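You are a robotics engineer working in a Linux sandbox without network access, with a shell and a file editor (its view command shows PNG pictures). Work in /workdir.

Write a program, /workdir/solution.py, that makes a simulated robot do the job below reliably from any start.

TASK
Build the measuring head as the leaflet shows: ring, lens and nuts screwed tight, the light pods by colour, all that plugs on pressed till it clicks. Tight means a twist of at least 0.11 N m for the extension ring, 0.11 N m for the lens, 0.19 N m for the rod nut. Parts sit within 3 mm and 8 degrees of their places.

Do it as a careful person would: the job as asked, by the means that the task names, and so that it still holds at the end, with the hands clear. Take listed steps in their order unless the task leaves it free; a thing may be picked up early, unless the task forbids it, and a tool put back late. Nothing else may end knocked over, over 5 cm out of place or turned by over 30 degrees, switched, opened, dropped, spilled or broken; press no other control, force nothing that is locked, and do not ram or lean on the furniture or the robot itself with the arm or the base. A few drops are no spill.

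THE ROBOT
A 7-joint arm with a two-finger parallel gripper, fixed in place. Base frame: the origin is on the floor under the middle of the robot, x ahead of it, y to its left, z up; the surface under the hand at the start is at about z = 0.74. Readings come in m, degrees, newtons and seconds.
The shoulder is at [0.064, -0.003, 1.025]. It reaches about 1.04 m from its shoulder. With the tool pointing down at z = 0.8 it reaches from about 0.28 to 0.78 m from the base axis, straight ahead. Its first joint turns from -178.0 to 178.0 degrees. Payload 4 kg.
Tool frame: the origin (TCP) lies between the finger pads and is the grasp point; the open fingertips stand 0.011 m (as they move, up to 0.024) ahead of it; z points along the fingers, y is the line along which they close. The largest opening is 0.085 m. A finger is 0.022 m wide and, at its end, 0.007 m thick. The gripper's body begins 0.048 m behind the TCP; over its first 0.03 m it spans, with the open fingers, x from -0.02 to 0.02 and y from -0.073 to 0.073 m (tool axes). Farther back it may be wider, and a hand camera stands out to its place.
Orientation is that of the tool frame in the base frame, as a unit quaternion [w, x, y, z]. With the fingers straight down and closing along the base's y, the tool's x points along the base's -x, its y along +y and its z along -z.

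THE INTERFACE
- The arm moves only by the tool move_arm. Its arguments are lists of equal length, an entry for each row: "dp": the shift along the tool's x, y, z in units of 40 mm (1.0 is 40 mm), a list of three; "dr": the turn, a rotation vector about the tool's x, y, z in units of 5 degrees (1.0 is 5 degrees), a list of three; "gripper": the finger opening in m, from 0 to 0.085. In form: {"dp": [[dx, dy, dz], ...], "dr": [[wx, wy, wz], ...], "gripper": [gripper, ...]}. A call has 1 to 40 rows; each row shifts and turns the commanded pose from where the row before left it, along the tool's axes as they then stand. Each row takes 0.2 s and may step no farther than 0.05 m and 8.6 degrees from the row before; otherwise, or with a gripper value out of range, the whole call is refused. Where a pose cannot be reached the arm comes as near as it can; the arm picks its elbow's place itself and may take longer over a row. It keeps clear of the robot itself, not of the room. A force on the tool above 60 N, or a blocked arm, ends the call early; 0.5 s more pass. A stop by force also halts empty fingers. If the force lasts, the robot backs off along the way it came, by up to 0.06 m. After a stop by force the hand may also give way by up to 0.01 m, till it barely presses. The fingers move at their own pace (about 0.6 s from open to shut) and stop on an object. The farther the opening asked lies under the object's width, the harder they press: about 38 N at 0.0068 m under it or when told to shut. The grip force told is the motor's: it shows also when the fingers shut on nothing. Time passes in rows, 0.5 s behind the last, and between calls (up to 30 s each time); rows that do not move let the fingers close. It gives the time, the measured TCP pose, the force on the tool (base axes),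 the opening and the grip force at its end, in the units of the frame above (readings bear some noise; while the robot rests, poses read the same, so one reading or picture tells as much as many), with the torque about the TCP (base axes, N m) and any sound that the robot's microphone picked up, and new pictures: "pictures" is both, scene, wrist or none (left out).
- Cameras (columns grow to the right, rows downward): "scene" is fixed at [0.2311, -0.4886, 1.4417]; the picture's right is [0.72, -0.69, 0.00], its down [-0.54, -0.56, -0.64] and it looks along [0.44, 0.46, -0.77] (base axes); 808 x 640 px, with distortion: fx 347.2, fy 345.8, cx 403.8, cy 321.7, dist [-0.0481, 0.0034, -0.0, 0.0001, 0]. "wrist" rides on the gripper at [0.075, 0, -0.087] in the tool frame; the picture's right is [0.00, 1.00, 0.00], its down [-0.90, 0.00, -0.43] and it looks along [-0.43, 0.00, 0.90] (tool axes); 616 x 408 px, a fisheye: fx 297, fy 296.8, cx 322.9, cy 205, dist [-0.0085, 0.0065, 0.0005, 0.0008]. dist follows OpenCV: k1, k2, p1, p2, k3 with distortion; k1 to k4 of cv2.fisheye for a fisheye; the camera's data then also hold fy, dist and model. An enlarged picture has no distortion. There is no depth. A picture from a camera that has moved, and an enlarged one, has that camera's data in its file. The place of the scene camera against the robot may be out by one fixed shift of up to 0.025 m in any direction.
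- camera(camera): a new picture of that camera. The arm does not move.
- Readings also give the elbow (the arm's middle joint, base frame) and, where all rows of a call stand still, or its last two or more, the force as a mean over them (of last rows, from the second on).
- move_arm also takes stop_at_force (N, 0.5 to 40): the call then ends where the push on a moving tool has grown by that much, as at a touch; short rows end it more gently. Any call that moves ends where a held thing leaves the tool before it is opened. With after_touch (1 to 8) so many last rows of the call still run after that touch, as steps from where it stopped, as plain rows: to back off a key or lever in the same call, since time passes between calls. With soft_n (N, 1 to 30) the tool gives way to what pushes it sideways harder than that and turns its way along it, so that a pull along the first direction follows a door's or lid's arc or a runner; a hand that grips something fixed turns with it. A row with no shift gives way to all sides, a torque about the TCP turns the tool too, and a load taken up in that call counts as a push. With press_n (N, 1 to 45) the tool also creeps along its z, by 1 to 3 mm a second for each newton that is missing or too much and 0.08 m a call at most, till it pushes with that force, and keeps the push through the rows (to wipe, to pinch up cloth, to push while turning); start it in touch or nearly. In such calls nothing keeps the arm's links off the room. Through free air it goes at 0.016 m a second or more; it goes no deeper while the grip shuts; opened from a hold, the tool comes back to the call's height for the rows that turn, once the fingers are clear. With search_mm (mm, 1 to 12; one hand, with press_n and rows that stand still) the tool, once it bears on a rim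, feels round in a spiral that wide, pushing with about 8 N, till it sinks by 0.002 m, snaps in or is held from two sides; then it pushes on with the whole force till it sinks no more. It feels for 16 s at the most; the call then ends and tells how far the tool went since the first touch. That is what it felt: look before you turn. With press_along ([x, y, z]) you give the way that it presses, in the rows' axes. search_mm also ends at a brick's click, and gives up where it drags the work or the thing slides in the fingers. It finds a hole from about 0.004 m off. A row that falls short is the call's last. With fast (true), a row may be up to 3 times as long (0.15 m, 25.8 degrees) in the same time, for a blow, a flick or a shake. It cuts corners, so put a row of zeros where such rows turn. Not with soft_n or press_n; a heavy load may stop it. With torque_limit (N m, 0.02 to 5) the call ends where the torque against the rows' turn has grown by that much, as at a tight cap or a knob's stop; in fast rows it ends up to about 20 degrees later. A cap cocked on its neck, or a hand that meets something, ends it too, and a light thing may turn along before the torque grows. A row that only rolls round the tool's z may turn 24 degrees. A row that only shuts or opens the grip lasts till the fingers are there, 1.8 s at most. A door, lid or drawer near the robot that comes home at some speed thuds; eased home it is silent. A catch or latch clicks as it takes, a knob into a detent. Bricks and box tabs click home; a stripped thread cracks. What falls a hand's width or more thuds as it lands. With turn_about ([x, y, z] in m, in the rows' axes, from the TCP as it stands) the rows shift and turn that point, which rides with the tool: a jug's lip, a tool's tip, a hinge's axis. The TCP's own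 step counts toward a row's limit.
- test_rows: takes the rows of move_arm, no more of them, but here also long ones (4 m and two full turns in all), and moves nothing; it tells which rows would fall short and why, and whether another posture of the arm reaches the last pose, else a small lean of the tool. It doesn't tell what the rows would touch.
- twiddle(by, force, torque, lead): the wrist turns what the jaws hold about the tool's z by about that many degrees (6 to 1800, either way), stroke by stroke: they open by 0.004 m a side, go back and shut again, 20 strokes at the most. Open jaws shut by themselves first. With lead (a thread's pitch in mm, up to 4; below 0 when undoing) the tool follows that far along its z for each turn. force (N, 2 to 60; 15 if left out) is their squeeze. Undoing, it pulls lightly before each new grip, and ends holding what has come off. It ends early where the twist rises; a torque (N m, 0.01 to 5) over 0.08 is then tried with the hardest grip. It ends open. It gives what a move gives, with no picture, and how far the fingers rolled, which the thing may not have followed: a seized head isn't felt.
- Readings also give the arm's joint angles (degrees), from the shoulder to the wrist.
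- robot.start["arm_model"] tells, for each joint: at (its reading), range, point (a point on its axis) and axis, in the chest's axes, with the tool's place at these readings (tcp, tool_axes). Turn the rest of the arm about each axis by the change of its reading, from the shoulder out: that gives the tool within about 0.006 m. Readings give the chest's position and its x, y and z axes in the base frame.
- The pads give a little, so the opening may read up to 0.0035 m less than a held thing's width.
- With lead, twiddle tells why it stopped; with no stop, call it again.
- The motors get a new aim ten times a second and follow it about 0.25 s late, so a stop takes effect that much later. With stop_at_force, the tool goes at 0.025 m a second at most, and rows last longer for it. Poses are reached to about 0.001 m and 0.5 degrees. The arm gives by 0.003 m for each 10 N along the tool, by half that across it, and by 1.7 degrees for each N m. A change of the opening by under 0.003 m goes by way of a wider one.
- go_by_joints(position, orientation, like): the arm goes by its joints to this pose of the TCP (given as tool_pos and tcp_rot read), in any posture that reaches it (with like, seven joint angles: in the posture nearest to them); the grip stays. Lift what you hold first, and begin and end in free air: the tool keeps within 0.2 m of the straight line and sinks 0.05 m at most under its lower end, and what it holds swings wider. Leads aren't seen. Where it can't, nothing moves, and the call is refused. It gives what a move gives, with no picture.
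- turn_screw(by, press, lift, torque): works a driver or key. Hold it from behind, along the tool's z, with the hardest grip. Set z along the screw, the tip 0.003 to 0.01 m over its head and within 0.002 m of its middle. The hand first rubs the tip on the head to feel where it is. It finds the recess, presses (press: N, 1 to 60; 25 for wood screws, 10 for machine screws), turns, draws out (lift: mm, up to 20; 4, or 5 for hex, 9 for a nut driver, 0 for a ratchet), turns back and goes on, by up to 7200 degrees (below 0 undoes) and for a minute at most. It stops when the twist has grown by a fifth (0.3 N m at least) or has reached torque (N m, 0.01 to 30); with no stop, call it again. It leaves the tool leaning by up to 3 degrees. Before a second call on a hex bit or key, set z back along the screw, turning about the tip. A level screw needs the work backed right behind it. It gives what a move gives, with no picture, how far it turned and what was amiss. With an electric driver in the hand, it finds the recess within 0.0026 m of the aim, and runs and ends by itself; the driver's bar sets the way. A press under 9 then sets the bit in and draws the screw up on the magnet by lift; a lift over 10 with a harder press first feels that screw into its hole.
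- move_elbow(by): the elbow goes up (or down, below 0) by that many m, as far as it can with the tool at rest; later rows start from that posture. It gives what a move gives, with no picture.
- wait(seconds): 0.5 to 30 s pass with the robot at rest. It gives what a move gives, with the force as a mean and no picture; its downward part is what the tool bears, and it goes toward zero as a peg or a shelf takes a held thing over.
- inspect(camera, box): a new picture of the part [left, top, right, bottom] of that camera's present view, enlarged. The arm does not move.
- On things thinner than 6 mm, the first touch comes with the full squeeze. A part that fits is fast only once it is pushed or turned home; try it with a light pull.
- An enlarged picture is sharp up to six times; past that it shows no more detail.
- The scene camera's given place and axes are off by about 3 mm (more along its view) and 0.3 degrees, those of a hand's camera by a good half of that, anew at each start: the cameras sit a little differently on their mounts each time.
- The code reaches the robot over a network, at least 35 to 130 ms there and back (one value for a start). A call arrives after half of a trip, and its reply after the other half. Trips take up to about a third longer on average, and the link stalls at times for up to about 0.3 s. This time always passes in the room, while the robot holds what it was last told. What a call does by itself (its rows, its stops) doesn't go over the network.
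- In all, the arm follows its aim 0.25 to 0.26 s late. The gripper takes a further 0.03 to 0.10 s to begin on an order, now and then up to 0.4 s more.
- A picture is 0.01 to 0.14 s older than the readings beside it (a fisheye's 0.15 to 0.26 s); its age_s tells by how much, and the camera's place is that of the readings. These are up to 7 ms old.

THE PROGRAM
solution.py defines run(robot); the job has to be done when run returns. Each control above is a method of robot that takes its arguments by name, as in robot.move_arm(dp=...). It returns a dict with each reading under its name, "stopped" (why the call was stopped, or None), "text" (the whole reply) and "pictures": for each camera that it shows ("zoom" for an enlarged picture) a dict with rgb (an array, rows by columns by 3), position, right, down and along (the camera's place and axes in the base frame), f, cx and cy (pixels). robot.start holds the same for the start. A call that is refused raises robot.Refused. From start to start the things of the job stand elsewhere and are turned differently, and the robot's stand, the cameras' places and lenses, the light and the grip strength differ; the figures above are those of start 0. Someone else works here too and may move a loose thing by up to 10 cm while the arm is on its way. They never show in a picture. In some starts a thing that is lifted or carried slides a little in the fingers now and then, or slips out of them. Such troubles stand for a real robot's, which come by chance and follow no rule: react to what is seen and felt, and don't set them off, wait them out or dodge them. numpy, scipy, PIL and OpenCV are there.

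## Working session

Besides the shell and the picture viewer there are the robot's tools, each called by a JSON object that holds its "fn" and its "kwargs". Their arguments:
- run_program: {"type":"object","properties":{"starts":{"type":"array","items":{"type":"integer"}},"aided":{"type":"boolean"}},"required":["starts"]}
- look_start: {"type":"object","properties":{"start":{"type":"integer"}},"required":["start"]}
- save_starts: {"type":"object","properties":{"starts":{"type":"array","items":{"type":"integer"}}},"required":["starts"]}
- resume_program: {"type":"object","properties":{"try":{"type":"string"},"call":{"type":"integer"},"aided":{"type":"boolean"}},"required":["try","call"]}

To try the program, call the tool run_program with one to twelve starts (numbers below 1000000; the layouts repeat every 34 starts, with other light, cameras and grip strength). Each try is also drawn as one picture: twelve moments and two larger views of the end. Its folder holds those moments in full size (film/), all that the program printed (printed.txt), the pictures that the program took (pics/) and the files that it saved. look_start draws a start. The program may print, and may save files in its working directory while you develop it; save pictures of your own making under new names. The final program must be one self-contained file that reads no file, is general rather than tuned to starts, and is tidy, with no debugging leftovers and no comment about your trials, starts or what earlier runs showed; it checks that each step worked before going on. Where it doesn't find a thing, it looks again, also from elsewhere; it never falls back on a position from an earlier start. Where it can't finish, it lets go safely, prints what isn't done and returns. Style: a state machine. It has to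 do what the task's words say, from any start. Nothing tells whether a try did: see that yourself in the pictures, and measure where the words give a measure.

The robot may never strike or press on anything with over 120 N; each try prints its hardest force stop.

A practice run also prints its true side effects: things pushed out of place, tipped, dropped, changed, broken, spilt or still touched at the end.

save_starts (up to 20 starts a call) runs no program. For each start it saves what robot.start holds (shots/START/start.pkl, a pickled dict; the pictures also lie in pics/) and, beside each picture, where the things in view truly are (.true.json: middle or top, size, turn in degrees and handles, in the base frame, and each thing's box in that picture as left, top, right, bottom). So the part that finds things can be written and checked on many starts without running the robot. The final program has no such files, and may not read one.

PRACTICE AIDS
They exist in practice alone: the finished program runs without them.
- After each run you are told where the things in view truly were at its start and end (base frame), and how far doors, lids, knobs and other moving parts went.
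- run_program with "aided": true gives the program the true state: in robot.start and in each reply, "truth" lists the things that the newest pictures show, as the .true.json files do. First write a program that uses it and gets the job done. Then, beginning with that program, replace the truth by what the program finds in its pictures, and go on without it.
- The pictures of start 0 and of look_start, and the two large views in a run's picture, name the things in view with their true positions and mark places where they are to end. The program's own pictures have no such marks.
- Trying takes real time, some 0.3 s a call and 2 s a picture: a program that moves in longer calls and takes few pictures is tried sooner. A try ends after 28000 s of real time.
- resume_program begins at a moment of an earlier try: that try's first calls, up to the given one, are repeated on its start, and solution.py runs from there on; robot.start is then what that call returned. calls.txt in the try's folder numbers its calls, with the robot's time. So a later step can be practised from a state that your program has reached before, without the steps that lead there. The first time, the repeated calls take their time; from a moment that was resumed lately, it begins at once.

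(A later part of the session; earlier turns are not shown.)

```bash
cd /workdir; cat src/a_geometry.py src/b_parts.py src/c_hand.py
```

```text
"""Builds the measuring head of the leaflet.

Lengths are in mm and angles in degrees. A pose is a 4x4 matrix. A part's own frame has its origin in the middle of
its underside, with z up. All measuring is done with the hand camera, by fitting the known shapes to enlarged pictures.
"""
from dataclasses import dataclass, replace
from functools import lru_cache, reduce
from itertools import product

import cv2
import numpy as np
from scipy.optimize import least_squares, linear_sum_assignment
from scipy.spatial import cKDTree
from scipy.spatial.transform import Rotation

TABLE = 740.0


# ---------------------------------------------------------------- poses

def shift(x=0.0, y=0.0, z=0.0):
    pose = np.eye(4)
    pose[:3, 3] = x, y, z
    return pose


def turn(x=0.0, y=0.0, z=0.0):
    """The turn by this rotation vector."""
    pose = np.eye(4)
    pose[:3, :3] = Rotation.from_rotvec([x, y, z], degrees=True).as_matrix()
    return pose


def nudge(step):
    return shift(*step[:3]) @ turn(*step[3:])


def inverse(pose):
    return np.linalg.inv(pose)


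def apply(pose, points):
    return np.asarray(points, float) @ pose[:3, :3].T + pose[:3, 3]


def rotation_vector(pose):
    return Rotation.from_matrix(pose[:3, :3]).as_rotvec(degrees=True)


def wrap(angle, period=360.0):
    return (angle + period / 2) % period - period / 2


def yaw_of(pose):
    return np.degrees(np.arctan2(pose[1, 0], pose[0, 0]))


def lean_of(pose):
    """The angle between a pose's z axis and the upward direction."""
    return np.degrees(np.arccos(np.clip(pose[2, 2], -1, 1)))


def standing(x, y, z, yaw=0.0):
    return shift(x, y, z) @ turn(z=yaw)


def gap(one, other):
    """The level distance between two poses."""
    return float(np.hypot(*(one[:2, 3] - other[:2, 3])))


def heading(angle):
    return np.array([np.cos(np.radians(angle)), np.sin(np.radians(angle)), 0.0])


# ---------------------------------------------------------------- shapes

@dataclass(frozen=True)
class Disc:
    """An upright cylinder. One without height is a round mark on a face."""
    r: float
    z0: float
    z1: float
    colour: str = ""
    x: float = 0.0
    y: float = 0.0

    def corners(self):
        return Block(2 * self.r, 2 * self.r, self.z0, self.z1, x=self.x, y=self.y).corners()

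    def edges(self, eye, count):
        """Points on the rims and on the outline as seen from the eye, and the direction of the edge at each."""
        a = (np.arange(count) + 0.5) * 2 * np.pi / count
        ring = np.stack([self.x + self.r * np.cos(a), self.y + self.r * np.sin(a), 0 * a], 1)
        along = np.stack([-np.sin(a), np.cos(a), 0 * a], 1)
        points, ways = [ring + [0, 0, self.z1]], [along]
        if self.z1 > self.z0:
            points.append(ring + [0, 0, self.z0])
            ways.append(along)
            away = np.hypot(eye[0] - self.x, eye[1] - self.y)
            rows = int(count * min(0.5, (self.z1 - self.z0) / (6 * self.r + 20)))
            for side in (-1, 1):
                b = np.arctan2(eye[1] - self.y, eye[0] - self.x) + side * np.arccos(min(1.0, self.r / away))
                z = self.z0 + (self.z1 - self.z0) * (np.arange(rows) + 0.5) / max(rows, 1)
                points.append(np.stack([0 * z + self.x + self.r * np.cos(b), 0 * z + self.y + self.r * np.sin(b), z], 1))
                ways.append(np.tile([0.0, 0.0, 1.0], (rows, 1)))
        return np.vstack(points), np.vstack(ways)

    def span(self, start, way, inset):
        """Where the lines start + t * way enter and leave the solid."""
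        p, d = start[..., :2] - [self.x, self.y], way[..., :2]
        a, b = (d * d).sum(-1) + 1e-12, (p * d).sum(-1)
        square = b * b - a * ((p * p).sum(-1) - (self.r - inset) ** 2)
        root = np.sqrt(np.maximum(square, 0))
        low, high = slab(start[..., 2], way[..., 2], self.z0 + inset, self.z1 - inset)
        return np.maximum(low, (-b - root) / a), np.where(square > 0, np.minimum(high, (root - b) / a), -np.inf)

    def distance(self, points):
        """How far the points lie outside the solid; below 0 inside."""
        return outside([np.hypot(points[..., 0] - self.x, points[..., 1] - self.y) - self.r,
                        np.maximum(self.z0 - points[..., 2], points[..., 2] - self.z1)])

    def skin(self, pitch):
        a = np.linspace(0, 2 * np.pi, int(2 * np.pi * self.r / pitch) + 4, endpoint=False)
        return np.array([[self.x + self.r * np.cos(b), self.y + self.r * np.sin(b), z]
                         for z in np.linspace(self.z0, self.z1, int((self.z1 - self.z0) / pitch) + 2) for b in a]
                        + [[self.x, self.y, self.z1]])


@dataclass(frozen=True)
class Block:
    """A box. One without height is a rectangular mark on a face."""
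    length: float
    width: float
    z0: float
    z1: float
    colour: str = ""
    x: float = 0.0
    y: float = 0.0

    def corners(self):
        return np.array([[self.x + i * self.length / 2, self.y + j * self.width / 2, z]
                         for z in (self.z1, self.z0) for i, j in ((-1, -1), (1, -1), (1, 1), (-1, 1))])

    def edges(self, eye, count):
        corners = self.corners()
        pairs = [(k, (k + 1) % 4) for k in range(4)]
        if self.z1 > self.z0:
            pairs += [(4 + k, 4 + (k + 1) % 4) for k in range(4)] + [(k, k + 4) for k in range(4)]
        points, ways = [], []
        for i, j in pairs:
            line = corners[j] - corners[i]
            size = np.linalg.norm(line)
            rows = int(count * min(0.5, size / 80))
            points.append(corners[i] + line * (0.06 + 0.88 * (np.arange(rows)[:, None] + 0.5) / max(rows, 1)))
            ways.append(np.tile(line / size, (rows, 1)))
        return np.vstack(points), np.vstack(ways)

    def span(self, start, way, inset):
        limits = ((self.x - self.length / 2, self.x + self.length / 2),
                  (self.y - self.width / 2, self.y + self.width / 2), (self.z0, self.z1))
        spans = [slab(start[..., k], way[..., k], a + inset, b - inset) for k, (a, b) in enumerate(limits)]
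        return reduce(np.maximum, [s[0] for s in spans]), reduce(np.minimum, [s[1] for s in spans])

    def distance(self, points):
        return outside([np.abs(points[..., 0] - self.x) - self.length / 2, np.abs(points[..., 1] - self.y) - self.width / 2,
                        np.maximum(self.z0 - points[..., 2], points[..., 2] - self.z1)])

    def skin(self, pitch):
        axes = [np.linspace(a, b, int((b - a) / pitch) + 2) for a, b in zip(self.corners()[4], self.corners()[2])]
        grid = np.stack(np.meshgrid(*axes, indexing="ij"), -1)
        outer = np.ones(grid.shape[:3], bool)
        outer[1:-1, 1:-1, 1:-1] = False
        return grid[outer]


def outside(excesses):
    return np.sqrt(sum(np.maximum(e, 0) ** 2 for e in excesses)) + np.minimum(reduce(np.maximum, excesses), 0)


def slab(start, way, low, high):
    way = np.where(np.abs(way) < 1e-12, 1e-12, way)
    a, b = (low - start) / way, (high - start) / way
    return np.minimum(a, b), np.maximum(a, b)


def solids(shape):
    return [s for s in shape if s.z1 > s.z0]


@lru_cache(maxsize=500)
def bounds(shape, grow=0.0):
    """The box round a shape."""
    corners = np.vstack([solid.corners() for solid in shape])
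    low, high = corners.min(0) - grow, corners.max(0) + grow
    return Block(*(high - low)[:2], low[2], high[2], "", *(high + low)[:2] / 2)


def middle_of(shape):
    return bounds(shape).corners().mean(0)


def radius_of(shape):
    box = bounds(shape)
    return max(box.length, box.width, box.z1 - box.z0) / 2


@lru_cache(maxsize=100)
def skin_of(shape, pitch=4.0):
    """Points all over a shape."""
    return np.vstack([solid.skin(pitch) for solid in solids(shape)])


@lru_cache(maxsize=500)
def corners_of(shape):
    return np.vstack([solid.corners() for solid in shape])


def lowest(shape, pose):
    return apply(pose, corners_of(shape))[:, 2].min()


def highest(shape, pose):
    return apply(pose, corners_of(shape))[:, 2].max()


def hidden(points, eye, shape, inset=0.3):
    """Which of the points the shape hides from the eye."""
    result = np.zeros(len(points), bool)
    for solid in solids(shape):
        if solid.z1 - solid.z0 > 2 * inset:
            enter, leave = solid.span(points, eye - points, inset)
            result |= (enter < leave) & (leave > 0) & (enter < 1)
    return result


# ---------------------------------------------------------------- the things of the job

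PLATE_TOP, BRIDGE_SEAT, BRIDGE_TOP = 12.0, 82.0, 92.0
RODS = ((-82.0, 8.0), (82.0, 8.0))
LASER_PINS = ((-52.0, -46.0), (52.0, -46.0))
POD_PINS = ((-33.0, -17.0), (33.0, -17.0), (33.0, 17.0), (-33.0, 17.0))
RACK_PINS = (-69.0, -23.0, 23.0, 69.0)
POD_COLOURS = {"white": "grey", "blue": "blue", "green": "green", "red": "red"}

# The base plate is bolted to the bench. Its frame lies under the camera's header, x along the rods, y to the back.
BENCH = Block(1200, 690, -40, 0, y=107)
WALL = 440.0
PLATE_SLAB = (Block(216, 112, 0, PLATE_TOP, "grey", y=-12),)
PLATE_TABS = tuple(piece for x in (-120, 120) for piece in (Block(24, 20, 0, 4, x=x, y=-12), Disc(4, 4, 7, "", x, -12)))
PLATE_FITTINGS = (Block(15.66, 15.66, PLATE_TOP, 16.9, "black"), Block(25.66, 6.7, PLATE_TOP, 16.9, "black", y=-46),
                  *(Disc(3.4, PLATE_TOP, 20, "gold", x, y) for x, y in LASER_PINS),
                  *(Disc(3.8, PLATE_TOP, 98.6, "", x, y) for x, y in RODS))
PLATE = PLATE_SLAB + PLATE_TABS + PLATE_FITTINGS
RACK_SLAB = (Block(183, 44, 0, 10, "grey"),)
RACK = RACK_SLAB + tuple(Disc(3, 10, 19, "", x) for x in RACK_PINS)
# The leaflet's frame lies on its lower edge; leant back, its y runs up the sheet.
LEAFLET = Block(421, 297, -3, 0, y=148.5)
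LEAFLET_LEAN = turn(x=61.4)
LEAFLET_STAND = Block(421, 220, 0, 0, y=110)

UPRIGHT, ON_SIDE, ON_END, UPSIDE_DOWN = np.eye(4), turn(x=90), turn(y=90), turn(x=180)


@dataclass(frozen=True)
class Part:
    """A kind of part: how it looks, how it is held and how it is joined."""
    shape: tuple
    key: str  # the colour by which it is spotted
    body: object  # the piece that the pads close on
    floor: float  # the fingertips stay this high above its foot
    joint: str  # plug, screw or slide
    entry: float  # this high above its seat it is just free
    period: int = 0  # the turn after which it fits again; 0 for a round part
    count: int = 1
    twist: float = 0.0  # N m that count as tight
    lead: float = 0.0


def pod(colour):
    return Part((Disc(8.9, 0, 8, colour), Disc(8.9, 8, 14.2, colour), Disc(6.5, 15.5, 15.5, "grey"),
                 Disc(5.5, 15.5, 15.5, "grey"), Disc(3.5, 0, 0)), colour, Disc(8.85, 0, 14), 3.0, "plug", 7.0)


PARTS = {
    "camera": Part((Block(35.8, 35.8, 0, 24, "blue"), Disc(15.7, 24, 30, "grey"), Disc(13.4, 30, 30, "blue"),
                    Block(17, 17, 0, 0)), "blue", Block(36, 36, 0, 24), 5.0, "plug", 7.0, period=90),
    "ring": Part((Disc(12.6, 0, 4, "gold"), Disc(15.7, 4, 16, "gold"), Disc(13.4, 16, 16), Disc(10, 0, 0)),
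                 "gold", Disc(15.7, 4, 16), 6.5, "screw", 4.0, twist=0.11, lead=1.0),
    "lens": Part((Disc(12.6, 0, 4.5), Disc(15.9, 4.5, 16.8, "black"), Disc(15.9, 16.8, 18.1),
                  Disc(15.9, 18.1, 30.4, "black"), Disc(12.9, 30.4, 35.4, "black"), Disc(10.5, 37, 37)),
                 "black", Disc(15.8, 4.5, 30), 11.0, "screw", 4.0, twist=0.11, lead=1.0),
    "filter": Part((Disc(15.65, 0, 11, "grey"), Disc(13.15, 11, 11, "purple"), Disc(13.15, 0, 0, "purple")),
                   "purple", Disc(15.65, 0, 11), 2.5, "plug", 6.5),
    "driver": Part((Block(43.8, 19.8, 0, 12, "green"), *(Block(1.7, 15.8, 12, 18, x=5 * k) for k in range(-3, 4)),
                    Block(27, 8, 0, 0)), "green", Block(44, 20, 0, 12), 3.0, "plug", 7.0, period=180),
    "laser": Part((Disc(6.9, 0, 16, "black"), Disc(6.9, 16, 25, "gold"), Disc(6.9, 25, 31, "black"),
                   Disc(6.7, 31, 41, "gold"), Disc(6.9, 10.5, 10.5, "black"), Disc(2.5, 41.6, 41.6)),
                  "gold", Disc(7, 0, 41), 18.0, "plug", 10.0, count=2),
    "tube": Part((Disc(7.75, 0, 70, "grey"), Disc(4.9, 70, 70), Disc(4.9, 0, 0)),
                 "grey", Disc(8, 0, 70), 46.0, "slide", 88.0, count=2),
    "bridge": Part((Block(191.8, 57.6, 0, 10, "black"), Disc(19, 10, 10), Disc(19, 0, 0),
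                    *(Disc(4.65, z, z, "", x, y) for x, y in RODS for z in (0, 10)),
                    *(Block(40, 8, 10, 10, "gold", x, -23) for x in (-72, 72)),
                    *(Disc(r, 10, 10, "", x, y) for r in (11.6, 6.8) for x, y in POD_PINS),
                    *(Disc(2.9, 10, 16, "", x, y) for x, y in POD_PINS)),
                   "black", Block(192, 58, 0, 10), 1.8, "slide", 18.0, period=360),
    "nut": Part((Disc(8, 0, 3, "red"), Disc(12.75, 3, 14.5, "red"), Disc(4.4, 14.5, 14.5), Disc(4.4, 0, 0)),
                "red", Disc(12.75, 3, 14.5), 3.5, "screw", 8.0, count=2, twist=0.19, lead=1.15),
    **{name + " pod": pod(colour) for name, colour in POD_COLOURS.items()},
}

# The steps of the leaflet up to the pods, whose seats are read off the bridge: part and seat in the plate's frame.
STEPS = (("camera", shift(z=PLATE_TOP)), ("ring", shift(z=38)), ("lens", shift(z=50)), ("filter", shift(z=81)),
         ("driver", shift(0, -46, PLATE_TOP)), *(("laser", shift(x, y, PLATE_TOP)) for x, y in LASER_PINS),
         *(("tube", shift(x, y, PLATE_TOP)) for x, y in RODS), ("bridge", shift(z=BRIDGE_SEAT)),
         *(("nut", shift(x, y, BRIDGE_TOP)) for x, y in RODS))


@dataclass(eq=False)
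class Thing:
    kind: str
    pose: np.ndarray
    score: float = 1.0
    examined: bool = False  # whether it has been measured from several sides

    @property
    def part(self):
        return PARTS[self.kind]

    @property
    def middle(self):
        return apply(self.pose, middle_of(self.part.shape))

    @property
    def lying(self):
        return 45 < lean_of(self.pose) < 135

    @property
    def has_yaw(self):
        return bool(self.part.period) or self.lying


def resting(shape, rest, yaw, point):
    """The pose in which a shape, laid as rest says, has its middle over a point and its underside on its level."""
    pose = turn(z=yaw) @ rest
    middle, corners = apply(pose, middle_of(shape)), apply(pose, bounds(shape).corners())
    return shift(point[0] - middle[0], point[1] - middle[1], point[2] - corners[:, 2].min()) @ pose


def rests_of(part):
    """The ways in which a part can rest, each with the turn after which it looks the same."""
    rests = [(UPRIGHT, part.period), (UPSIDE_DOWN, part.period)]
    if part.period < 360:
        rests.append((ON_SIDE, 360))
    if part.period == 180:
        rests.append((ON_END, 360))
    return rests


# ---------------------------------------------------------------- the hand and its reach

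WIDEST = 85.0
DOWN = turn(x=180)
MOUNT = shift(75, 0, -88) @ turn(y=-25.5) @ turn(z=90)
SHOULDER = np.array([60.0, 0.0, 1025.0])
UPPER_ARM, FOREARM, WRIST = 420.0, 314.0, np.array([0.0, 0.0, -309.5])
NEAREST, FARTHEST = 255.0, 714.0


def fingertip(opening):
    """How far the fingertips stand ahead of the TCP."""
    return np.sqrt(57.5 ** 2 - (opening / 2 - 5.5) ** 2) - 33


@lru_cache(maxsize=200)
def hand_shape(opening):
    """Boxes that enclose the hand, in the tool frame: the two pads first, the hand camera's housing last."""
    tip, inner = fingertip(opening), opening / 2
    elbow = 66 + max(0.0, inner - 20) / 2
    finger = ((22, inner, inner + 8, tip - 38, tip), (15, inner, inner + 15, tip - 42, tip - 5),
              (30, inner + 2, inner + 35, tip - 60, tip - 38), (36, 0, inner + 18, -85, tip - 50),
              (28, inner + 15, (inner + 35 + elbow) / 2, -70, tip - 50), (28, 20, elbow, -97, tip - 72))
    return (*(Block(depth, far - near, z0, z1, y=side * (near + far) / 2)
              for depth, near, far, z0, z1 in finger for side in (-1, 1)),
            Block(40, 86, -100, -51), Block(78, 78, -170, -100), Block(96, 96, -360, -170),
            Block(24, 36, -123, -84, x=-44), Block(50, 92, -172, -133, x=57), Block(70, 36, -128, -84, x=68))


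def azimuth(point):
    return np.degrees(np.arctan2(point[1] - SHOULDER[1], point[0] - SHOULDER[0]))


def radius(point):
    return float(np.hypot(*(point[:2] - SHOULDER[:2])))


def tilt_of(tool):
    return 180 - lean_of(tool)


def polar(tool):
    """A tool's pose as azimuth, radius, height, roll against the azimuth, and tilt about two level axes."""
    axis = np.cross([0, 0, -1], tool[:3, 2])
    tilt = axis / (np.linalg.norm(axis) + 1e-12) * tilt_of(tool)
    angle = azimuth(tool[:3, 3])
    roll = wrap(yaw_of(turn(*-tilt) @ tool) - angle)
    return np.array([angle, radius(tool[:3, 3]), tool[2, 3], roll, *apply(turn(z=-angle), tilt)[:2]])


def from_polar(angle, away, z, roll=0.0, sideways=0.0, inward=0.0):
    return shift(*SHOULDER[:2], z) @ turn(z=angle) @ shift(away) @ turn(sideways, inward) @ turn(z=roll) @ DOWN


def within_reach(tool):
    """The tool's pose, drawn in or pushed out on its level as far as the arm's length needs."""
    wrist = apply(tool, WRIST)
    near, far = (np.sqrt(max(0.0, span ** 2 - (wrist[2] - SHOULDER[2]) ** 2)) for span in (NEAREST, FARTHEST))
    return shift(*heading(azimuth(wrist)) * (np.clip(radius(wrist), near, far) - radius(wrist))) @ tool


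def reachable(tool):
    """Whether the arm, with its elbow up, takes this pose well inside the stops of its joints."""
    line = apply(tool, WRIST) - SHOULDER
    span = np.linalg.norm(line)
    if not NEAREST <= span <= FARTHEST:
        return False
    along, across = line / span, heading(azimuth(line + SHOULDER) + 90)
    rise = np.arccos((UPPER_ARM ** 2 + span ** 2 - FOREARM ** 2) / (2 * UPPER_ARM * span))
    forearm = (line - UPPER_ARM * (np.cos(rise) * along + np.sin(rise) * np.cross(along, across))) / FOREARM
    hinge = np.cross(forearm, tool[:3, 2])
    bend = np.degrees(np.arctan2(np.linalg.norm(hinge), forearm @ tool[:3, 2]))
    hinge /= np.linalg.norm(hinge) + 1e-9
    return 15 < bend < 110 and hinge @ across > 0 and hinge @ tool[:3, 1] < 0.8 and abs(polar(tool)[3]) < 146
```

```bash
cd /workdir; cat src/f_arm.py src/g_bench.py
```

```text
# ---------------------------------------------------------------- moving the arm

class Stopped(Exception):
    """A move that was meant to be free ended early."""


def between(start, end, share):
    pose = start @ turn(*share * rotation_vector(inverse(start) @ end))
    pose[:3, 3] = start[:3, 3] + share * (end[:3, 3] - start[:3, 3])
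    return pose


def apart(one, other):
    """The distance and the angle between two poses."""
    change = inverse(one) @ other
    return np.linalg.norm(change[:3, 3]), np.linalg.norm(rotation_vector(change))


def curve(*stations):
    """Poses, each a row's step from the last, through stations given in polar form."""
    poses = []
    for start, end in zip(stations, stations[1:]):
        change = np.subtract(end, start)
        length = np.linalg.norm([np.radians(change[0]) * max(start[1], end[1]), *change[1:3]])
        count = int(np.ceil(max(length / 40, (abs(change[0] + change[3]) + np.linalg.norm(change[4:])) / 8)))
        poses += [within_reach(from_polar(*(start + change * (k + 1) / count))) for k in range(count)]
    return poses


class Arm:
    """Moves to poses in the base frame, and takes pictures of given places."""

    def __init__(self, robot):
        self.robot = robot
        self.lens = robot.start["pictures"].get("wrist") or robot.camera(camera="wrist")["pictures"]["wrist"]
        self.mount_error = np.zeros(6)
        self.camera_offsets = []
        self.grip = 1000 * min(robot.start["width"], 0.085)
        self.clicked = False
        self.note(robot.start)

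    def note(self, reply):
        """Takes in a reply. Tells why the call was stopped, or None."""
        w, x, y, z = reply["tcp_rot"]
        self.pose = shift(*np.asarray(reply["tool_pos"]) * 1000)
        self.pose[:3, :3] = Rotation.from_quat([x, y, z, w]).as_matrix()
        self.width, self.squeeze, self.joints = 1000 * reply["width"], reply["gripper_force"], reply["joint angles"]
        self.clicked |= any(sound in str(reply.get("heard")) for sound in ("snap", "click"))
        return reply["stopped"]

    @property
    def station(self):
        """The pose in polar form, with the roll counted the way that the wrist has turned."""
        station = polar(self.pose)
        station[3] = self.joints[6] + wrap(station[3] - self.joints[6])
        return station

    def move(self, *waypoints, step=45.0, rest=0, **options):
        """Goes through the waypoints on straight lines. Tells why it was stopped, or None."""
        poses = [self.pose]
        for goal in waypoints:
            start = poses[-1]
            count = int(np.ceil(max(*np.divide(apart(start, goal), (step, 8.4)), 1e-9)))
            poses += [between(start, goal, (k + 1) / count) for k in range(count)]
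        moves = [inverse(a) @ b for a, b in zip(poses, poses[1:])] + [np.eye(4)] * rest
        for first in range(0, len(moves), 40):
            rows = moves[first:first + 40]
            stopped = self.note(self.robot.move_arm(
                dp=[np.round(row[:3, 3] / 40, 7).tolist() for row in rows],
                dr=[np.round(rotation_vector(row) / 5, 7).tolist() for row in rows],
                gripper=[float(self.grip) / 1000] * len(rows), **options))
            if stopped:
                return stopped
        return None

    def go(self, *waypoints, **options):
        """A move that has to run to its end."""
        stopped = self.move(*waypoints, **options)
        if stopped:
            raise Stopped(stopped)

    def settle(self, goal, within, degrees=1.0):
        """Corrects what the readings show to be left of the way to a pose in free air."""
        for _ in range(6):
            left, angle = apart(self.pose, goal)
            if gap(self.pose, goal) < within and left < within + 0.7 and angle < degrees:
                break
            self.go(between(self.pose, goal, 0.7 if left < 3 else 0.9), rest=1)

    def lower(self, goal, rest=0):
        """Goes down slowly, and no farther than to a light touch."""
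        self.go(goal, step=20, rest=rest, stop_at_force=6)

    def press(self, force, rows=5, **options):
        """Pushes straight down with this force, or pulls up if it is below 0."""
        way = -np.sign(force) * self.pose[2, :3]
        return self.move(rest=rows, press_n=abs(float(force)), press_along=way.tolist(), **options)

        self.grip = float(np.clip(opening, 0, WIDEST))
        self.move(rest=1)

    def twiddle(self, by, torque, lead):
        stopped = self.note(self.robot.twiddle(by=by, force=15, torque=torque, lead=lead))
        self.grip = min(self.width, WIDEST) if self.squeeze < 3 else 0.0
        return stopped

    def unfold(self):
        """Rises clear of the bench and brings the elbow up."""
        angle, away, z = polar(self.pose)[:3]
        self.go(within_reach(shift(z=max(0.0, 1110 - z)) @ self.pose))
        for away, roll in ((420, 90), (300, 90), (300, 0), (420, -90)):
            if self.joints[1] > -10 and abs(self.joints[2]) < 75:
                break
            goal = from_polar(angle, away, 1110, roll)
            x, y, z, w = Rotation.from_matrix(goal[:3, :3]).as_quat().tolist()
            try:
                self.note(self.robot.go_by_joints(position=(goal[:3, 3] / 1000).tolist(), orientation=[w, x, y, z],
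                                                  like=[float(angle), 10, 0, 85, 0, 85, roll]))
            except self.robot.Refused:
                self.go(*curve(self.station, polar(goal)))

    def look(self, point, size):
        """An enlarged picture that takes in about this many mm round a point."""
        seen = apply(inverse(self.pose @ MOUNT), point)
        aside = np.hypot(*seen[:2]) + 1e-9
        angle = np.arctan2(aside, seen[2])
        bent = angle * np.polyval([*self.lens["dist"][::-1], 1.0], angle ** 2)
        middle = np.array([self.lens["cx"], self.lens["cy"]]) + self.lens["f"] * bent * seen[:2] / aside
        half = max(45.0, self.lens["f"] * np.arctan2(size / 2, np.linalg.norm(seen)))
        limit = np.array(self.lens["rgb"].shape[1::-1])
        middle = np.clip(middle, 10, limit - 10)
        box = [*np.maximum(middle - half, 0), *np.minimum(middle + half, limit)]
        picture = self.robot.inspect(camera="wrist", box=[int(v) for v in box])["pictures"]["zoom"]
        camera = camera_pose(picture)
        self.camera_offsets.append((camera @ inverse(MOUNT) - self.pose)[:3, 3])
        return View(picture, shift(*-np.median(self.camera_offsets, 0)) @ camera, self.width, self.mount_error)


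# ---------------------------------------------------------------- what is known of the bench

def over(top, pose, points):
    """How far the points lie outside the outline of a flat top; below 0 inside."""
    return replace(top, z0=-np.inf, z1=np.inf).distance(apply(inverse(pose), points))


class Bench:
    """Where the fixtures and the parts are."""
    SEARCH_ORDER = ("bridge", "camera", "lens", "filter", "driver", "nut", "ring", "laser", "red pod", "green pod",
                    "blue pod", "white pod", "tube")

    def __init__(self, plate, tint):
        self.plate, self.tint = plate, tint
        self.leaflet = self.rack = self.held = None
        self.loose, self.mounted, self.last_seen = [], [], {}
        self.refuted = []  # the kinds and points at which a close look has shown nothing
        self.fallen = set()  # the kinds of which a part has left the fingers and may lie anyhow

    def fixtures(self):
        known = [(PLATE, self.plate), (RACK, self.rack), *((t.part.shape, t.pose) for t in self.mounted)]
        if self.leaflet is not None:
            known.append(((LEAFLET,), self.leaflet @ LEAFLET_LEAN))
        return [(shape, pose) for shape, pose in known if pose is not None]

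    def supports(self):
        """The flat tops that parts can rest on, from the highest down, each with its pose."""
        tops = [(t.part.body, t.pose) for t in self.mounted if t.kind == "bridge"]
        tops += [(PLATE_SLAB[0], self.plate), (RACK_SLAB[0], self.rack), (BENCH, self.plate)]
        return [(top, pose) for top, pose in tops if pose is not None]

    def admits(self, points):
        return over(BENCH, self.plate, points) < -12

    def missing(self):
        """The kinds of which not all parts are accounted for."""
        kinds = [t.kind for t in self.loose + self.mounted + [self.held] if t]
        return [kind for kind, part in PARTS.items() if kinds.count(kind) < part.count]

    def shade(self, view):
        """Notes in a view what the fixtures hide."""
        for shape, pose in self.fixtures():
            view.blind(shape, pose, 6.0 if LEAFLET in shape else 1.0)
        return view

    def prepare(self, view):
        """Makes a view ready for finding loose parts in it."""
        view.maps = colour_maps(self.shade(view), self.tint)
        if self.held:
            view.blind(self.held.part.shape, self.held.pose, 2.0)
        return view

    def footholds(self, kind, view):
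        """The points on the supports near which the view has the colour of this kind."""
        part = PARTS[kind]
        supports = [(top, pose) for top, pose in self.supports()[-1 if kind == "bridge" else 0:] if top.colour != part.key]

        def admits(pixels):
            return np.any([view.open_to(pixels, pose[2, 3] + top.z1 + 3, lambda points: over(top, pose, points) < margin)
                           for top, pose in supports for margin in [-12 if top is BENCH else 3]], 0)

        for pixel in spots(view, part.key, bounds(part.shape).width, 0.1, admits):
            for top, pose in supports:
                level = pose[2, 3] + top.z1
                point = np.array([*view.on_level(pixel, level + min(middle_of(part.shape)[2], 20))[:2], level])
                if over(top, pose, point) < 8:
                    yield point
                if over(top, pose, point) < -8:
                    break

    def search_rack(self, views):
        """Finds the rack and the tubes on it, by which it is told from other grey slabs."""
        def admits(points):
            return self.admits(points) & (over(LEAFLET_STAND, self.leaflet, points) > 0)

        for rack in find_racks(views, admits) if self.rack is None else [self.rack]:
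            tubes = racked_tubes(rack, views)
            if tubes:
                self.rack = rack
                self.adopt(tubes, 0.42, [self.shade(view) for view in views])
                break

    def candidates(self, kind, views, rests):
        """The things of this kind that the views may show, at rest in one of these ways."""
        things = [thing for view in views for point in self.footholds(kind, view)
                  for thing in guesses(kind, point, view, rests)]
        for (top, pose), view in product(self.supports(), views) if kind in self.fallen else ():
            if top.colour == PARTS[kind].key and view.inside(view.project(apply(pose, top.skin(30)))).mean() > 0.1:
                things += outlined(kind, top, pose, view, rests)
        return things

    def search(self, views):
        """Looks for the missing parts in these views: first for plain upright ones, then for all.

        Spare finds are kept too, till a nearer look tells which are true."""
        if "tube" in self.missing():
            self.search_rack(views)
        found = []
        for least, count in ((0.42, 1), (0.25, 4)):
            for kind in self.SEARCH_ORDER:
                if kind in self.missing():
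                    things = self.candidates(kind, views, rests_of(PARTS[kind])[:count])
                    self.adopt(things, least, views)
                    found += things
        self.adopt(found, 0.45, views, spare=True)

    def identify(self, kind, point, views):
        """Takes the pose that views from several sides bear out best for a part near a point, if there is one."""
        part, found = PARTS[kind], [(0.0, 0.0, None)]
        plain = self.candidates(kind, views, rests_of(part))
        plain += racked_tubes(self.rack, views) if kind == "tube" and self.rack is not None else []
        fits = [(1.0, *measure_resting(thing, *views)) for thing in plain
                if np.linalg.norm(thing.middle - point) < 30 + radius_of(part.shape)]
        for weight, pose, share in fits + [(0.9, *trial) for trial in tumbled(part, point, views)]:
            if min(top.distance(apply(inverse(at) @ pose, skin_of(part.shape))).min() for top, at in self.supports()) > -2.5:
                colour = np.mean([best_by_colour(part.shape, pose, view, 0)[0] for view in views])
                found.append((weight * share * max(colour, 0.65 * (part.key == "grey")), share, pose))
        merit, share, pose = max(found, key=lambda trial: trial[0])
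        if share > 0.48 and merit > 0.35:
            self.loose.append(Thing(kind, pose, examined=True))
        else:
            self.refuted.append((kind, point))

    def lead(self, kind, view):
        """The point where the view has most of this kind's colour that nothing known accounts for, or None."""
        part = PARTS[kind]
        known = self.fixtures() + [(thing.part.shape, thing.pose) for thing in self.loose]

        def admits(pixels):
            alike = [view.cast([solid for solid in shape if solid.colour in (part.key, "")], pose, pixels, 2.0)[1]
                     for shape, pose in known]
            past_hand = lookup(view.cover, pixels / view.COARSE) > 160
            return (np.max(alike, 0) < 0) & past_hand & self.admits(view.on_level(pixels, TABLE))

        for pixel in spots(view, part.key, bounds(part.shape).width, 0.15, admits):
            depth = min(lookup(view.cover, pixel / view.COARSE), view.depth(view.on_level(pixel, TABLE)))
            point = view.eye + view.rays(pixel) * (depth - 12)
            if not self.is_refuted(kind, point):
                return point
        return None

    def is_refuted(self, kind, point):
        return any(np.linalg.norm(point - place) < 20 for other, place in self.refuted if other == kind)

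    def has_room(self, thing):
        """Whether a thing can be there: on the bench, and neither in another one nor on a fitting or a seat's ring."""
        foot = np.array([*thing.middle[:2], lowest(thing.part.shape, thing.pose)])
        fittings = [(solid, self.plate) for solid in PLATE_TABS + PLATE_FITTINGS]
        fittings += [(Disc(8, 9, 16, "", x, y), t.pose) for t in self.mounted if t.kind == "bridge" for x, y in POD_PINS]
        return (self.admits(foot) and not any(overlap(thing, other) for other in self.loose + self.mounted)
                and all(solid.distance(apply(inverse(pose), foot + [0, 0, 2])) > 2 for solid, pose in fittings))

    def adopt(self, things, least, views, spare=False):
        """Takes the best of these things: as many as are missing, or with spare all that have room."""
        for thing in sorted(things, key=lambda thing: -thing.score):
            wanted = spare or thing.kind in self.missing()
            if wanted and thing.score > least and not self.is_refuted(thing.kind, thing.middle) and self.has_room(thing):
                self.loose.append(thing)
                for view in views:
                    view.blind(thing.part.shape, thing.pose, 2.5)

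    def forget(self, thing):
        self.loose.remove(thing)
        self.last_seen[thing.kind] = thing.middle

    def refresh(self, view):
        """Checks the loose parts that a view shows, and looks for those that are missing."""
        self.prepare(view)
        for thing in sorted(self.loose, key=lambda thing: view.depth(thing.middle)):
            shape = thing.part.shape
            if view.shows(apply(thing.pose, skin_of(shape))).mean() > 0.9 and view.scale(thing.middle) > 1:
                pose = snap(shape, thing.pose, view, 4.5, 5 if thing.has_yaw else 0)
                thing.score = max(judged(thing.kind, pose, view).score, edge_score(shape, pose, view) - 0.15)
                if thing.score < 0.22:
                    self.forget(thing)
                    continue
                thing.pose = pose
            view.blind(shape, thing.pose, 2.0)
        self.search([view])
```

```bash
cd /workdir; cat src/i_job.py | head -330
```

```text
# ---------------------------------------------------------------- measuring from near by

def calibrate(plate, views, mount_error):
    """Fits the plate's pose and the hand camera's error on its mount to views from several sides."""
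    marks = corners_of(PLATE_FITTINGS[:4])
    fits = [fit(PLATE_FITTINGS, snap(PLATE_FITTINGS, plate, view, 6, 2), [view], [1, 1, 0, 0, 0, 1])[0] for view in views]

    def errors(state):
        points = apply(plate @ standing(*state[:2], 0, state[2]), marks)
        misses = [(view.project(points, view.given @ nudge(state[3:])) - view.project(apply(pose, marks))).ravel()
                  / view.scale(points[0]) for view, pose in zip(views, fits)]
        return np.concatenate([*misses, state[3:] / [4, 4, 1, 0.3, 0.3, 0.3]])

    state = least_squares(errors, np.zeros(9), loss="soft_l1", f_scale=0.5).x
    mount_error[:] = state[3:]
    plate = plate @ standing(*state[:2], 0, state[2])
    for _ in range(2):
        plate, share = fit(PLATE_FITTINGS, plate, views, [1, 1, 0, 0, 0, 0.5], mount_error=mount_error)
    return plate, share


def measure_held(shape, held, view, width):
    """A part's pose in the tool frame, as before or after a slide between the pads, and the share of its edges found."""
    pads, pose = view.tool @ shift(z=fingertip(width) - 8), view.tool @ held
    spread = [0.7, 0.3, 0.7, 0.4, 1.0, 0.4]
    best, share = fit(shape, pose, [view], spread, pads)
    for ranges in ([6, 0, 10, 0, 20, 0], [12, 0, 16, 0, 90, 0]):
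        slid = align(shape, pose, [view], ranges, pads, max(1.0, radius_of(shape) / 40))
        slid, slid_share = fit(shape, align(shape, slid, [view], [1, 0, 1, 0, 3, 0], pads, 0.4), [view], spread, pads)
        if slid_share > 1.15 * share:
            best, share = slid, slid_share
        if share > 0.5:
            break
    return inverse(view.tool) @ best, share


def measure_seated(part, seat, view):
    """The pose of a part on its seat or on the way down to it, and the share of its edges found."""
    pose = align(part.shape, seat @ shift(z=part.entry / 2), [view], [0, 0, part.entry / 2 + 1.5, 0, 0, 0])
    return fit(part.shape, pose, [view], [0.4, 0.4, 1, 0, 0, 0.5 * bool(part.period)])


def pod_steps(bridge, view):
    """For each pod the seat whose ring has its colour. Empty if the view leaves a doubt."""
    band = np.array([r * heading(angle) for r in (8, 9.2, 10.4) for angle in range(0, 360, 15)])
    suits = np.array([lookup(view.maps, view.project(apply(bridge, band + [x, y, 10]))).mean(0) for x, y in POD_PINS])
    suits = suits[:, [COLOURS.index(colour) for colour in POD_COLOURS.values()]].T
    pins = linear_sum_assignment(suits, maximize=True)[1]
    if (suits[range(4), pins][1:] < 0.3).any():
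        return []
    return [(name + " pod", bridge @ shift(*POD_PINS[pin], 10)) for name, pin in zip(POD_COLOURS, pins)]


# ---------------------------------------------------------------- the job

class Job:
    """The state machine. Each state is a method that does its share of the work and returns the next state."""
    MOST_EFFORT = 16  # grasps and mishaps that one step of the leaflet may take

    def __init__(self, robot):
        self.arm = Arm(robot)
        self.bench = self.task = self.goal = self.unchecked = None
        self.sought = self.vantages = self.lead = None
        self.views, self.steps, self.unfound = [], [], set()
        self.effort, self.headroom = 0, 0.0
        self.fast = self.pushed = False

    def run(self):
        state = self.survey
        while state:
            try:
                state = state() if self.effort <= self.MOST_EFFORT else self.give_up()
            except Stopped:
                state = self.recover
            except self.arm.robot.Refused:
                state = self.give_up

    # -- helpers

    def carried(self):
        load = [(hand_shape(round(max(self.arm.width, self.arm.grip))), np.eye(4))]
        return load + [(self.bench.held.part.shape, self.task.held)] if self.bench.held else load

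    def has_load(self):
        return self.arm.squeeze > 5 and self.arm.width > 9

    def holds(self):
        """Whether the part is between the pads the way that was planned."""
        return self.has_load() and -4.5 < self.arm.width - self.task.width < 3

    def rise(self, least=0, rest=0):
        """Goes straight up into free air, gently at first."""
        poses = Room(self.bench).way_up(self.arm.pose, self.carried(), least)
        self.arm.go(*poses[1:3], *poses[4:-1:3], *poses[3:][-1:], rest=rest)

    def travel(self, tool, least=0, opening=None):
        """Goes by a free way to a pose in free air, at least so far above the given one."""
        self.rise()
        if opening is not None:
            self.arm.grip = opening
        room, carried = Room(self.bench), self.carried()
        above = room.way_up(tool, carried, least)[-1]
        self.arm.go(*room.route(self.arm.station, above, carried, self.headroom), rest=2)

    def come_down(self, tool, rest=0):
        """Moves over a pose on the present level, and goes down to it with care."""
        over_it = within_reach(shift(z=max(0.0, self.arm.pose[2, 3] - tool[2, 3])) @ tool)
        if np.greater(apart(self.arm.pose, over_it), (2.5, 1.5)).any():
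            self.arm.go(over_it)
        self.arm.lower(tool, rest)

    def look_round(self, point, size=330):
        view = self.arm.look(point, size)
        if self.bench.held:
            self.bench.held.pose = view.tool @ self.task.held
        self.bench.refresh(view)
        return view

    def look_at(self, shape, pose):
        return self.arm.look(apply(pose, middle_of(shape)), 2 * radius_of(shape) + 45)

    def station_over(self, point, height, roll):
        return from_polar(azimuth(point), np.clip(radius(point), 340, 640), TABLE + height, roll)

    def let_go(self):
        """Eases the push and opens the fingers a little."""
        self.arm.press(1.5, rows=3)
        self.arm.set_grip(max(self.task.opening, self.arm.width + 2 * GAP))
        self.bench.held = None

    def lose(self):
        """Notes that the part has left the fingers about here, and has to be found again."""
        thing, self.bench.held = self.task.thing, None
        thing.pose = self.arm.pose @ self.task.held
        self.bench.last_seen[thing.kind], self.bench.refuted = thing.middle, []
        self.bench.fallen.add(thing.kind)
        self.unfound.discard(thing.kind)
        self.sought, self.vantages = thing.kind, None

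    def doubt(self, thing):
        """Gives up what is believed of a thing, so as to examine it."""
        self.bench.forget(thing)
        self.sought, self.lead = thing.kind, thing.middle
        return self.examine

    def on_thread(self):
        """Whether the held part may have taken on the thread of its seat."""
        part, pose = self.task.thing.part, self.arm.pose @ self.task.held
        return part.joint == "screw" and apart(pose, self.steps[0][1])[0] < part.entry + 8

    def measure_slide(self):
        """Measures how the part lies in the fingers. Tells how far it has slid and turned; endless if it is not seen."""
        task, shape, before = self.task, self.task.thing.part.shape, self.task.held
        view = self.bench.shade(self.look_at(shape, self.arm.pose @ before))
        if len(visible_edges(shape, view.tool @ before, view)[0]) < 30:
            return 0.0
        held, share = measure_held(shape, before, view, task.width)
        if share < 0.35:
            return np.inf
        task.held = held
        distance, angle = apart(before, held)
        return max(distance, angle / 2.5)

    def leave_on_seat(self):
        self.unchecked, self.bench.held = self.task.thing, None
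        self.unchecked.pose = self.goal
        self.bench.loose.append(self.unchecked)

    def choose_goal(self):
        """Settles where the held part goes: as planned or, if that cannot be done any more, onto the table."""
        task, part, room = self.task, self.task.thing.part, Room(self.bench, slack=0.8)
        spots = room.free_spots(part.shape, task.thing.middle, task.lane)
        askew = part.joint == "screw" and np.hypot(*task.held[:2, 3]) > 1.5
        purposes = ["mount", "stand", "lay"]
        for purpose in purposes[max(purposes.index(task.purpose), askew):]:
            kept = [[self.goal]] if self.goal is not None and purpose == task.purpose else []
            goal = best_goal(room, replace(task, purpose=purpose), kept + goals_for(part, purpose, self.steps[0][1], spots))
            if goal is not None:
                task.purpose, self.goal = purpose, goal
                return True
        return False

    # -- states

    def survey(self):
        """Sweeps the hand camera over the bench and finds the base plate and the leaflet."""
        arm, self.views = self.arm, []
        arm.unfold()
        angles = np.arange(-56, 85, 28) + 9 * (self.effort % 3)
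        for angle in angles[::-1] if azimuth(arm.pose[:3, 3]) > 14 else angles:
            arm.go(*curve(arm.station, [angle - 4, 520, 1060, 90, 0, 0]), rest=2)
            self.views += [arm.look(from_polar(angle, away, TABLE)[:3, 3], size) for away, size in ((400, 440), (740, 520))]
        tint = table_tint(self.views)
        for view in self.views:
            view.maps = colour_maps(view, tint)
        score, plate = find_plate(self.views)
        if score < 0.35:
            self.effort += 4
            return self.survey
        self.bench = Bench(plate, tint)
        self.bench.leaflet = find_leaflet(self.views, plate)[1]
        return self.take_stock

    def take_stock(self):
        """Measures the plate from near by, then finds the rack and the parts in the sweep's pictures."""
        arm, bench, near = self.arm, self.bench, []
        for height, roll in ((200, 90), (140, 0), (200, -90)):
            self.travel(self.station_over(bench.plate[:3, 3], height, roll))
            near += [arm.look(apply(bench.plate, [0, -12, 25]), size) for size in (260, 130)]
        bench.plate, share = calibrate(bench.plate, near, arm.mount_error)
        if share < 0.35:
            arm.mount_error[:], self.bench = 0, None
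            self.effort += 4
            return self.survey
        for view in self.views:
            view.pose = view.given @ nudge(arm.mount_error)
        bench.search([bench.prepare(view) for view in self.views + near[::2]])
        self.steps, self.effort = [(kind, bench.plate @ seat) for kind, seat in STEPS], 0
        return self.choose

    def choose(self):
        """Decides what to take hold of next. Parts that are not accounted for are looked for first."""
        if self.unchecked:
            return self.check
        if not self.steps:
            return self.finish if len(self.bench.mounted) > len(STEPS) else self.read_rings
        kind, seat = self.steps[0]
        wanted = [missing for missing in self.bench.missing() if missing not in self.unfound]
        self.task, self.goal = None if wanted else next_task(self.bench, kind, seat), None
        if self.task:
            self.sought = self.vantages = None
            return self.approach
        doubtful = [thing for thing in self.bench.loose if thing.kind == kind and not thing.examined]
        if doubtful and not wanted:
            return self.doubt(doubtful[0])
        if any(thing.kind == kind for thing in self.bench.loose) and not wanted:
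            self.effort += 4
        if self.sought not in (wanted or [kind]):
            self.sought, self.vantages = (wanted or [kind])[0], None
        return self.search

    def search(self):
        """Looks from one more place: first where the part was last seen, then all over the bench."""
        bench, known = self.bench, list(self.bench.loose)
        if self.vantages is None:
            last = bench.last_seen.get(self.sought, bench.plate[:3, 3])
            grid = apply(bench.plate, [[x, y, 0] for x in range(-480, 481, 240) for y in (-130, 70, 270) if x or y < 200])
            points = [np.array([*last[:2], TABLE]), *sorted(grid, key=lambda point: np.linalg.norm(point - last))]
            self.vantages = [(points[0], -90), *((point, roll) for roll in (90, -90) for point in points)]
        if not self.vantages:
            again = self.sought in self.unfound
            self.unfound.add(self.sought)
            self.sought, bench.refuted = None, []
            return self.give_up if again else self.choose
        point, roll = self.vantages.pop(0)
        self.travel(self.station_over(point, 220, roll))
        view = self.look_round(point, 400)
        found = [thing for thing in bench.loose if thing not in known and thing.kind == self.sought]
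        if found and self.sought in bench.fallen:
            return self.doubt(found[0])
        self.lead = bench.lead(self.sought, view) if self.sought in bench.missing() else None
        return self.choose if self.lead is None else self.examine

    def examine(self):
        """Looks from three sides at a place where the sought part may lie askew or on top of something."""
        bench, views = self.bench, []
        for roll in np.copysign(90, self.arm.station[3]) * np.array([1, 0, -1]):
            self.travel(self.station_over(self.lead, self.lead[2] - TABLE + 110, roll))
            views.append(bench.prepare(self.arm.look(self.lead, 2 * radius_of(PARTS[self.sought].shape) + 100)))
            for thing in bench.loose:
                views[-1].blind(thing.part.shape, thing.pose)
        bench.identify(self.sought, self.lead, views)
        return self.choose

    def approach(self):
        """Goes over the thing, and looks whether it and its neighbours are still where they were."""
        self.effort += 1
        thing = self.task.thing
        self.travel(self.task.tool, 70, self.task.opening)
        self.look_round(thing.middle)
        self.task = next_task(self.bench, *self.steps[0])
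        if not self.task or self.task.thing is not thing:
            return self.choose
        if np.greater(apart(shift(z=self.arm.pose[2, 3] - self.task.tool[2, 3]) @ self.task.tool, self.arm.pose), (8, 6)).any():
            self.travel(self.task.tool, 0, self.task.opening)
        self.arm.grip = self.task.opening
        return self.shove if isinstance(self.task, Shove) else self.grasp

    def grasp(self):
        """Measures the part from just above, and closes the fingers on it."""
        arm, bench, task, thing = self.arm, self.bench, self.task, self.task.thing
        shape = thing.part.shape
        above = shift(z=highest(shape, thing.pose) + 10 - lowest(hand_shape(round(task.opening))[:2], task.tool))
        self.come_down(above @ task.tool, rest=2)
        pose, share = measure_resting(thing, bench.prepare(self.look_at(shape, thing.pose)))
        if share < (0.35 if thing.examined else 0.5):
            return self.doubt(thing)
        tool, thing.pose = pose @ inverse(thing.pose) @ task.tool, pose
        arm.settle(above @ tool, 1.5)
        arm.lower(tool)
        arm.settle(tool, 0.5 if thing.part.joint == "screw" else 1.0)
        arm.set_grip(0)
        bench.forget(thing)
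        if not (self.has_load() if task.purpose == "pluck" else self.holds()):
            arm.set_grip(task.opening)
            return self.choose
        x, _, z = apply(inverse(arm.pose), thing.middle) - apply(task.held, middle_of(shape))
        bench.held, task.held = thing, shift(x, 0, z) @ task.held
        return self.draw_off if self.on_thread() else self.carry

    def draw_off(self):
        """Takes a part that has not gone home off its thread again, without tugging at what it sits on."""
        arm, part = self.arm, self.task.thing.part
        for _ in range(5):
            height = arm.pose[2, 3]
            arm.press(-3.5, rows=8)
            if arm.pose[2, 3] > height + part.entry + 3 or not self.has_load():
                return self.carry
            arm.twiddle(-1800, 0.5, -part.lead)
            arm.set_grip(0)
        self.let_go()
        self.lose()
        return self.choose

    def shove(self):
        """Sets the shut fingers down in the bridge's middle hole or behind a part, and moves it along the table."""
        arm, task = self.arm, self.task
        along = task.way / np.linalg.norm(task.way)
```

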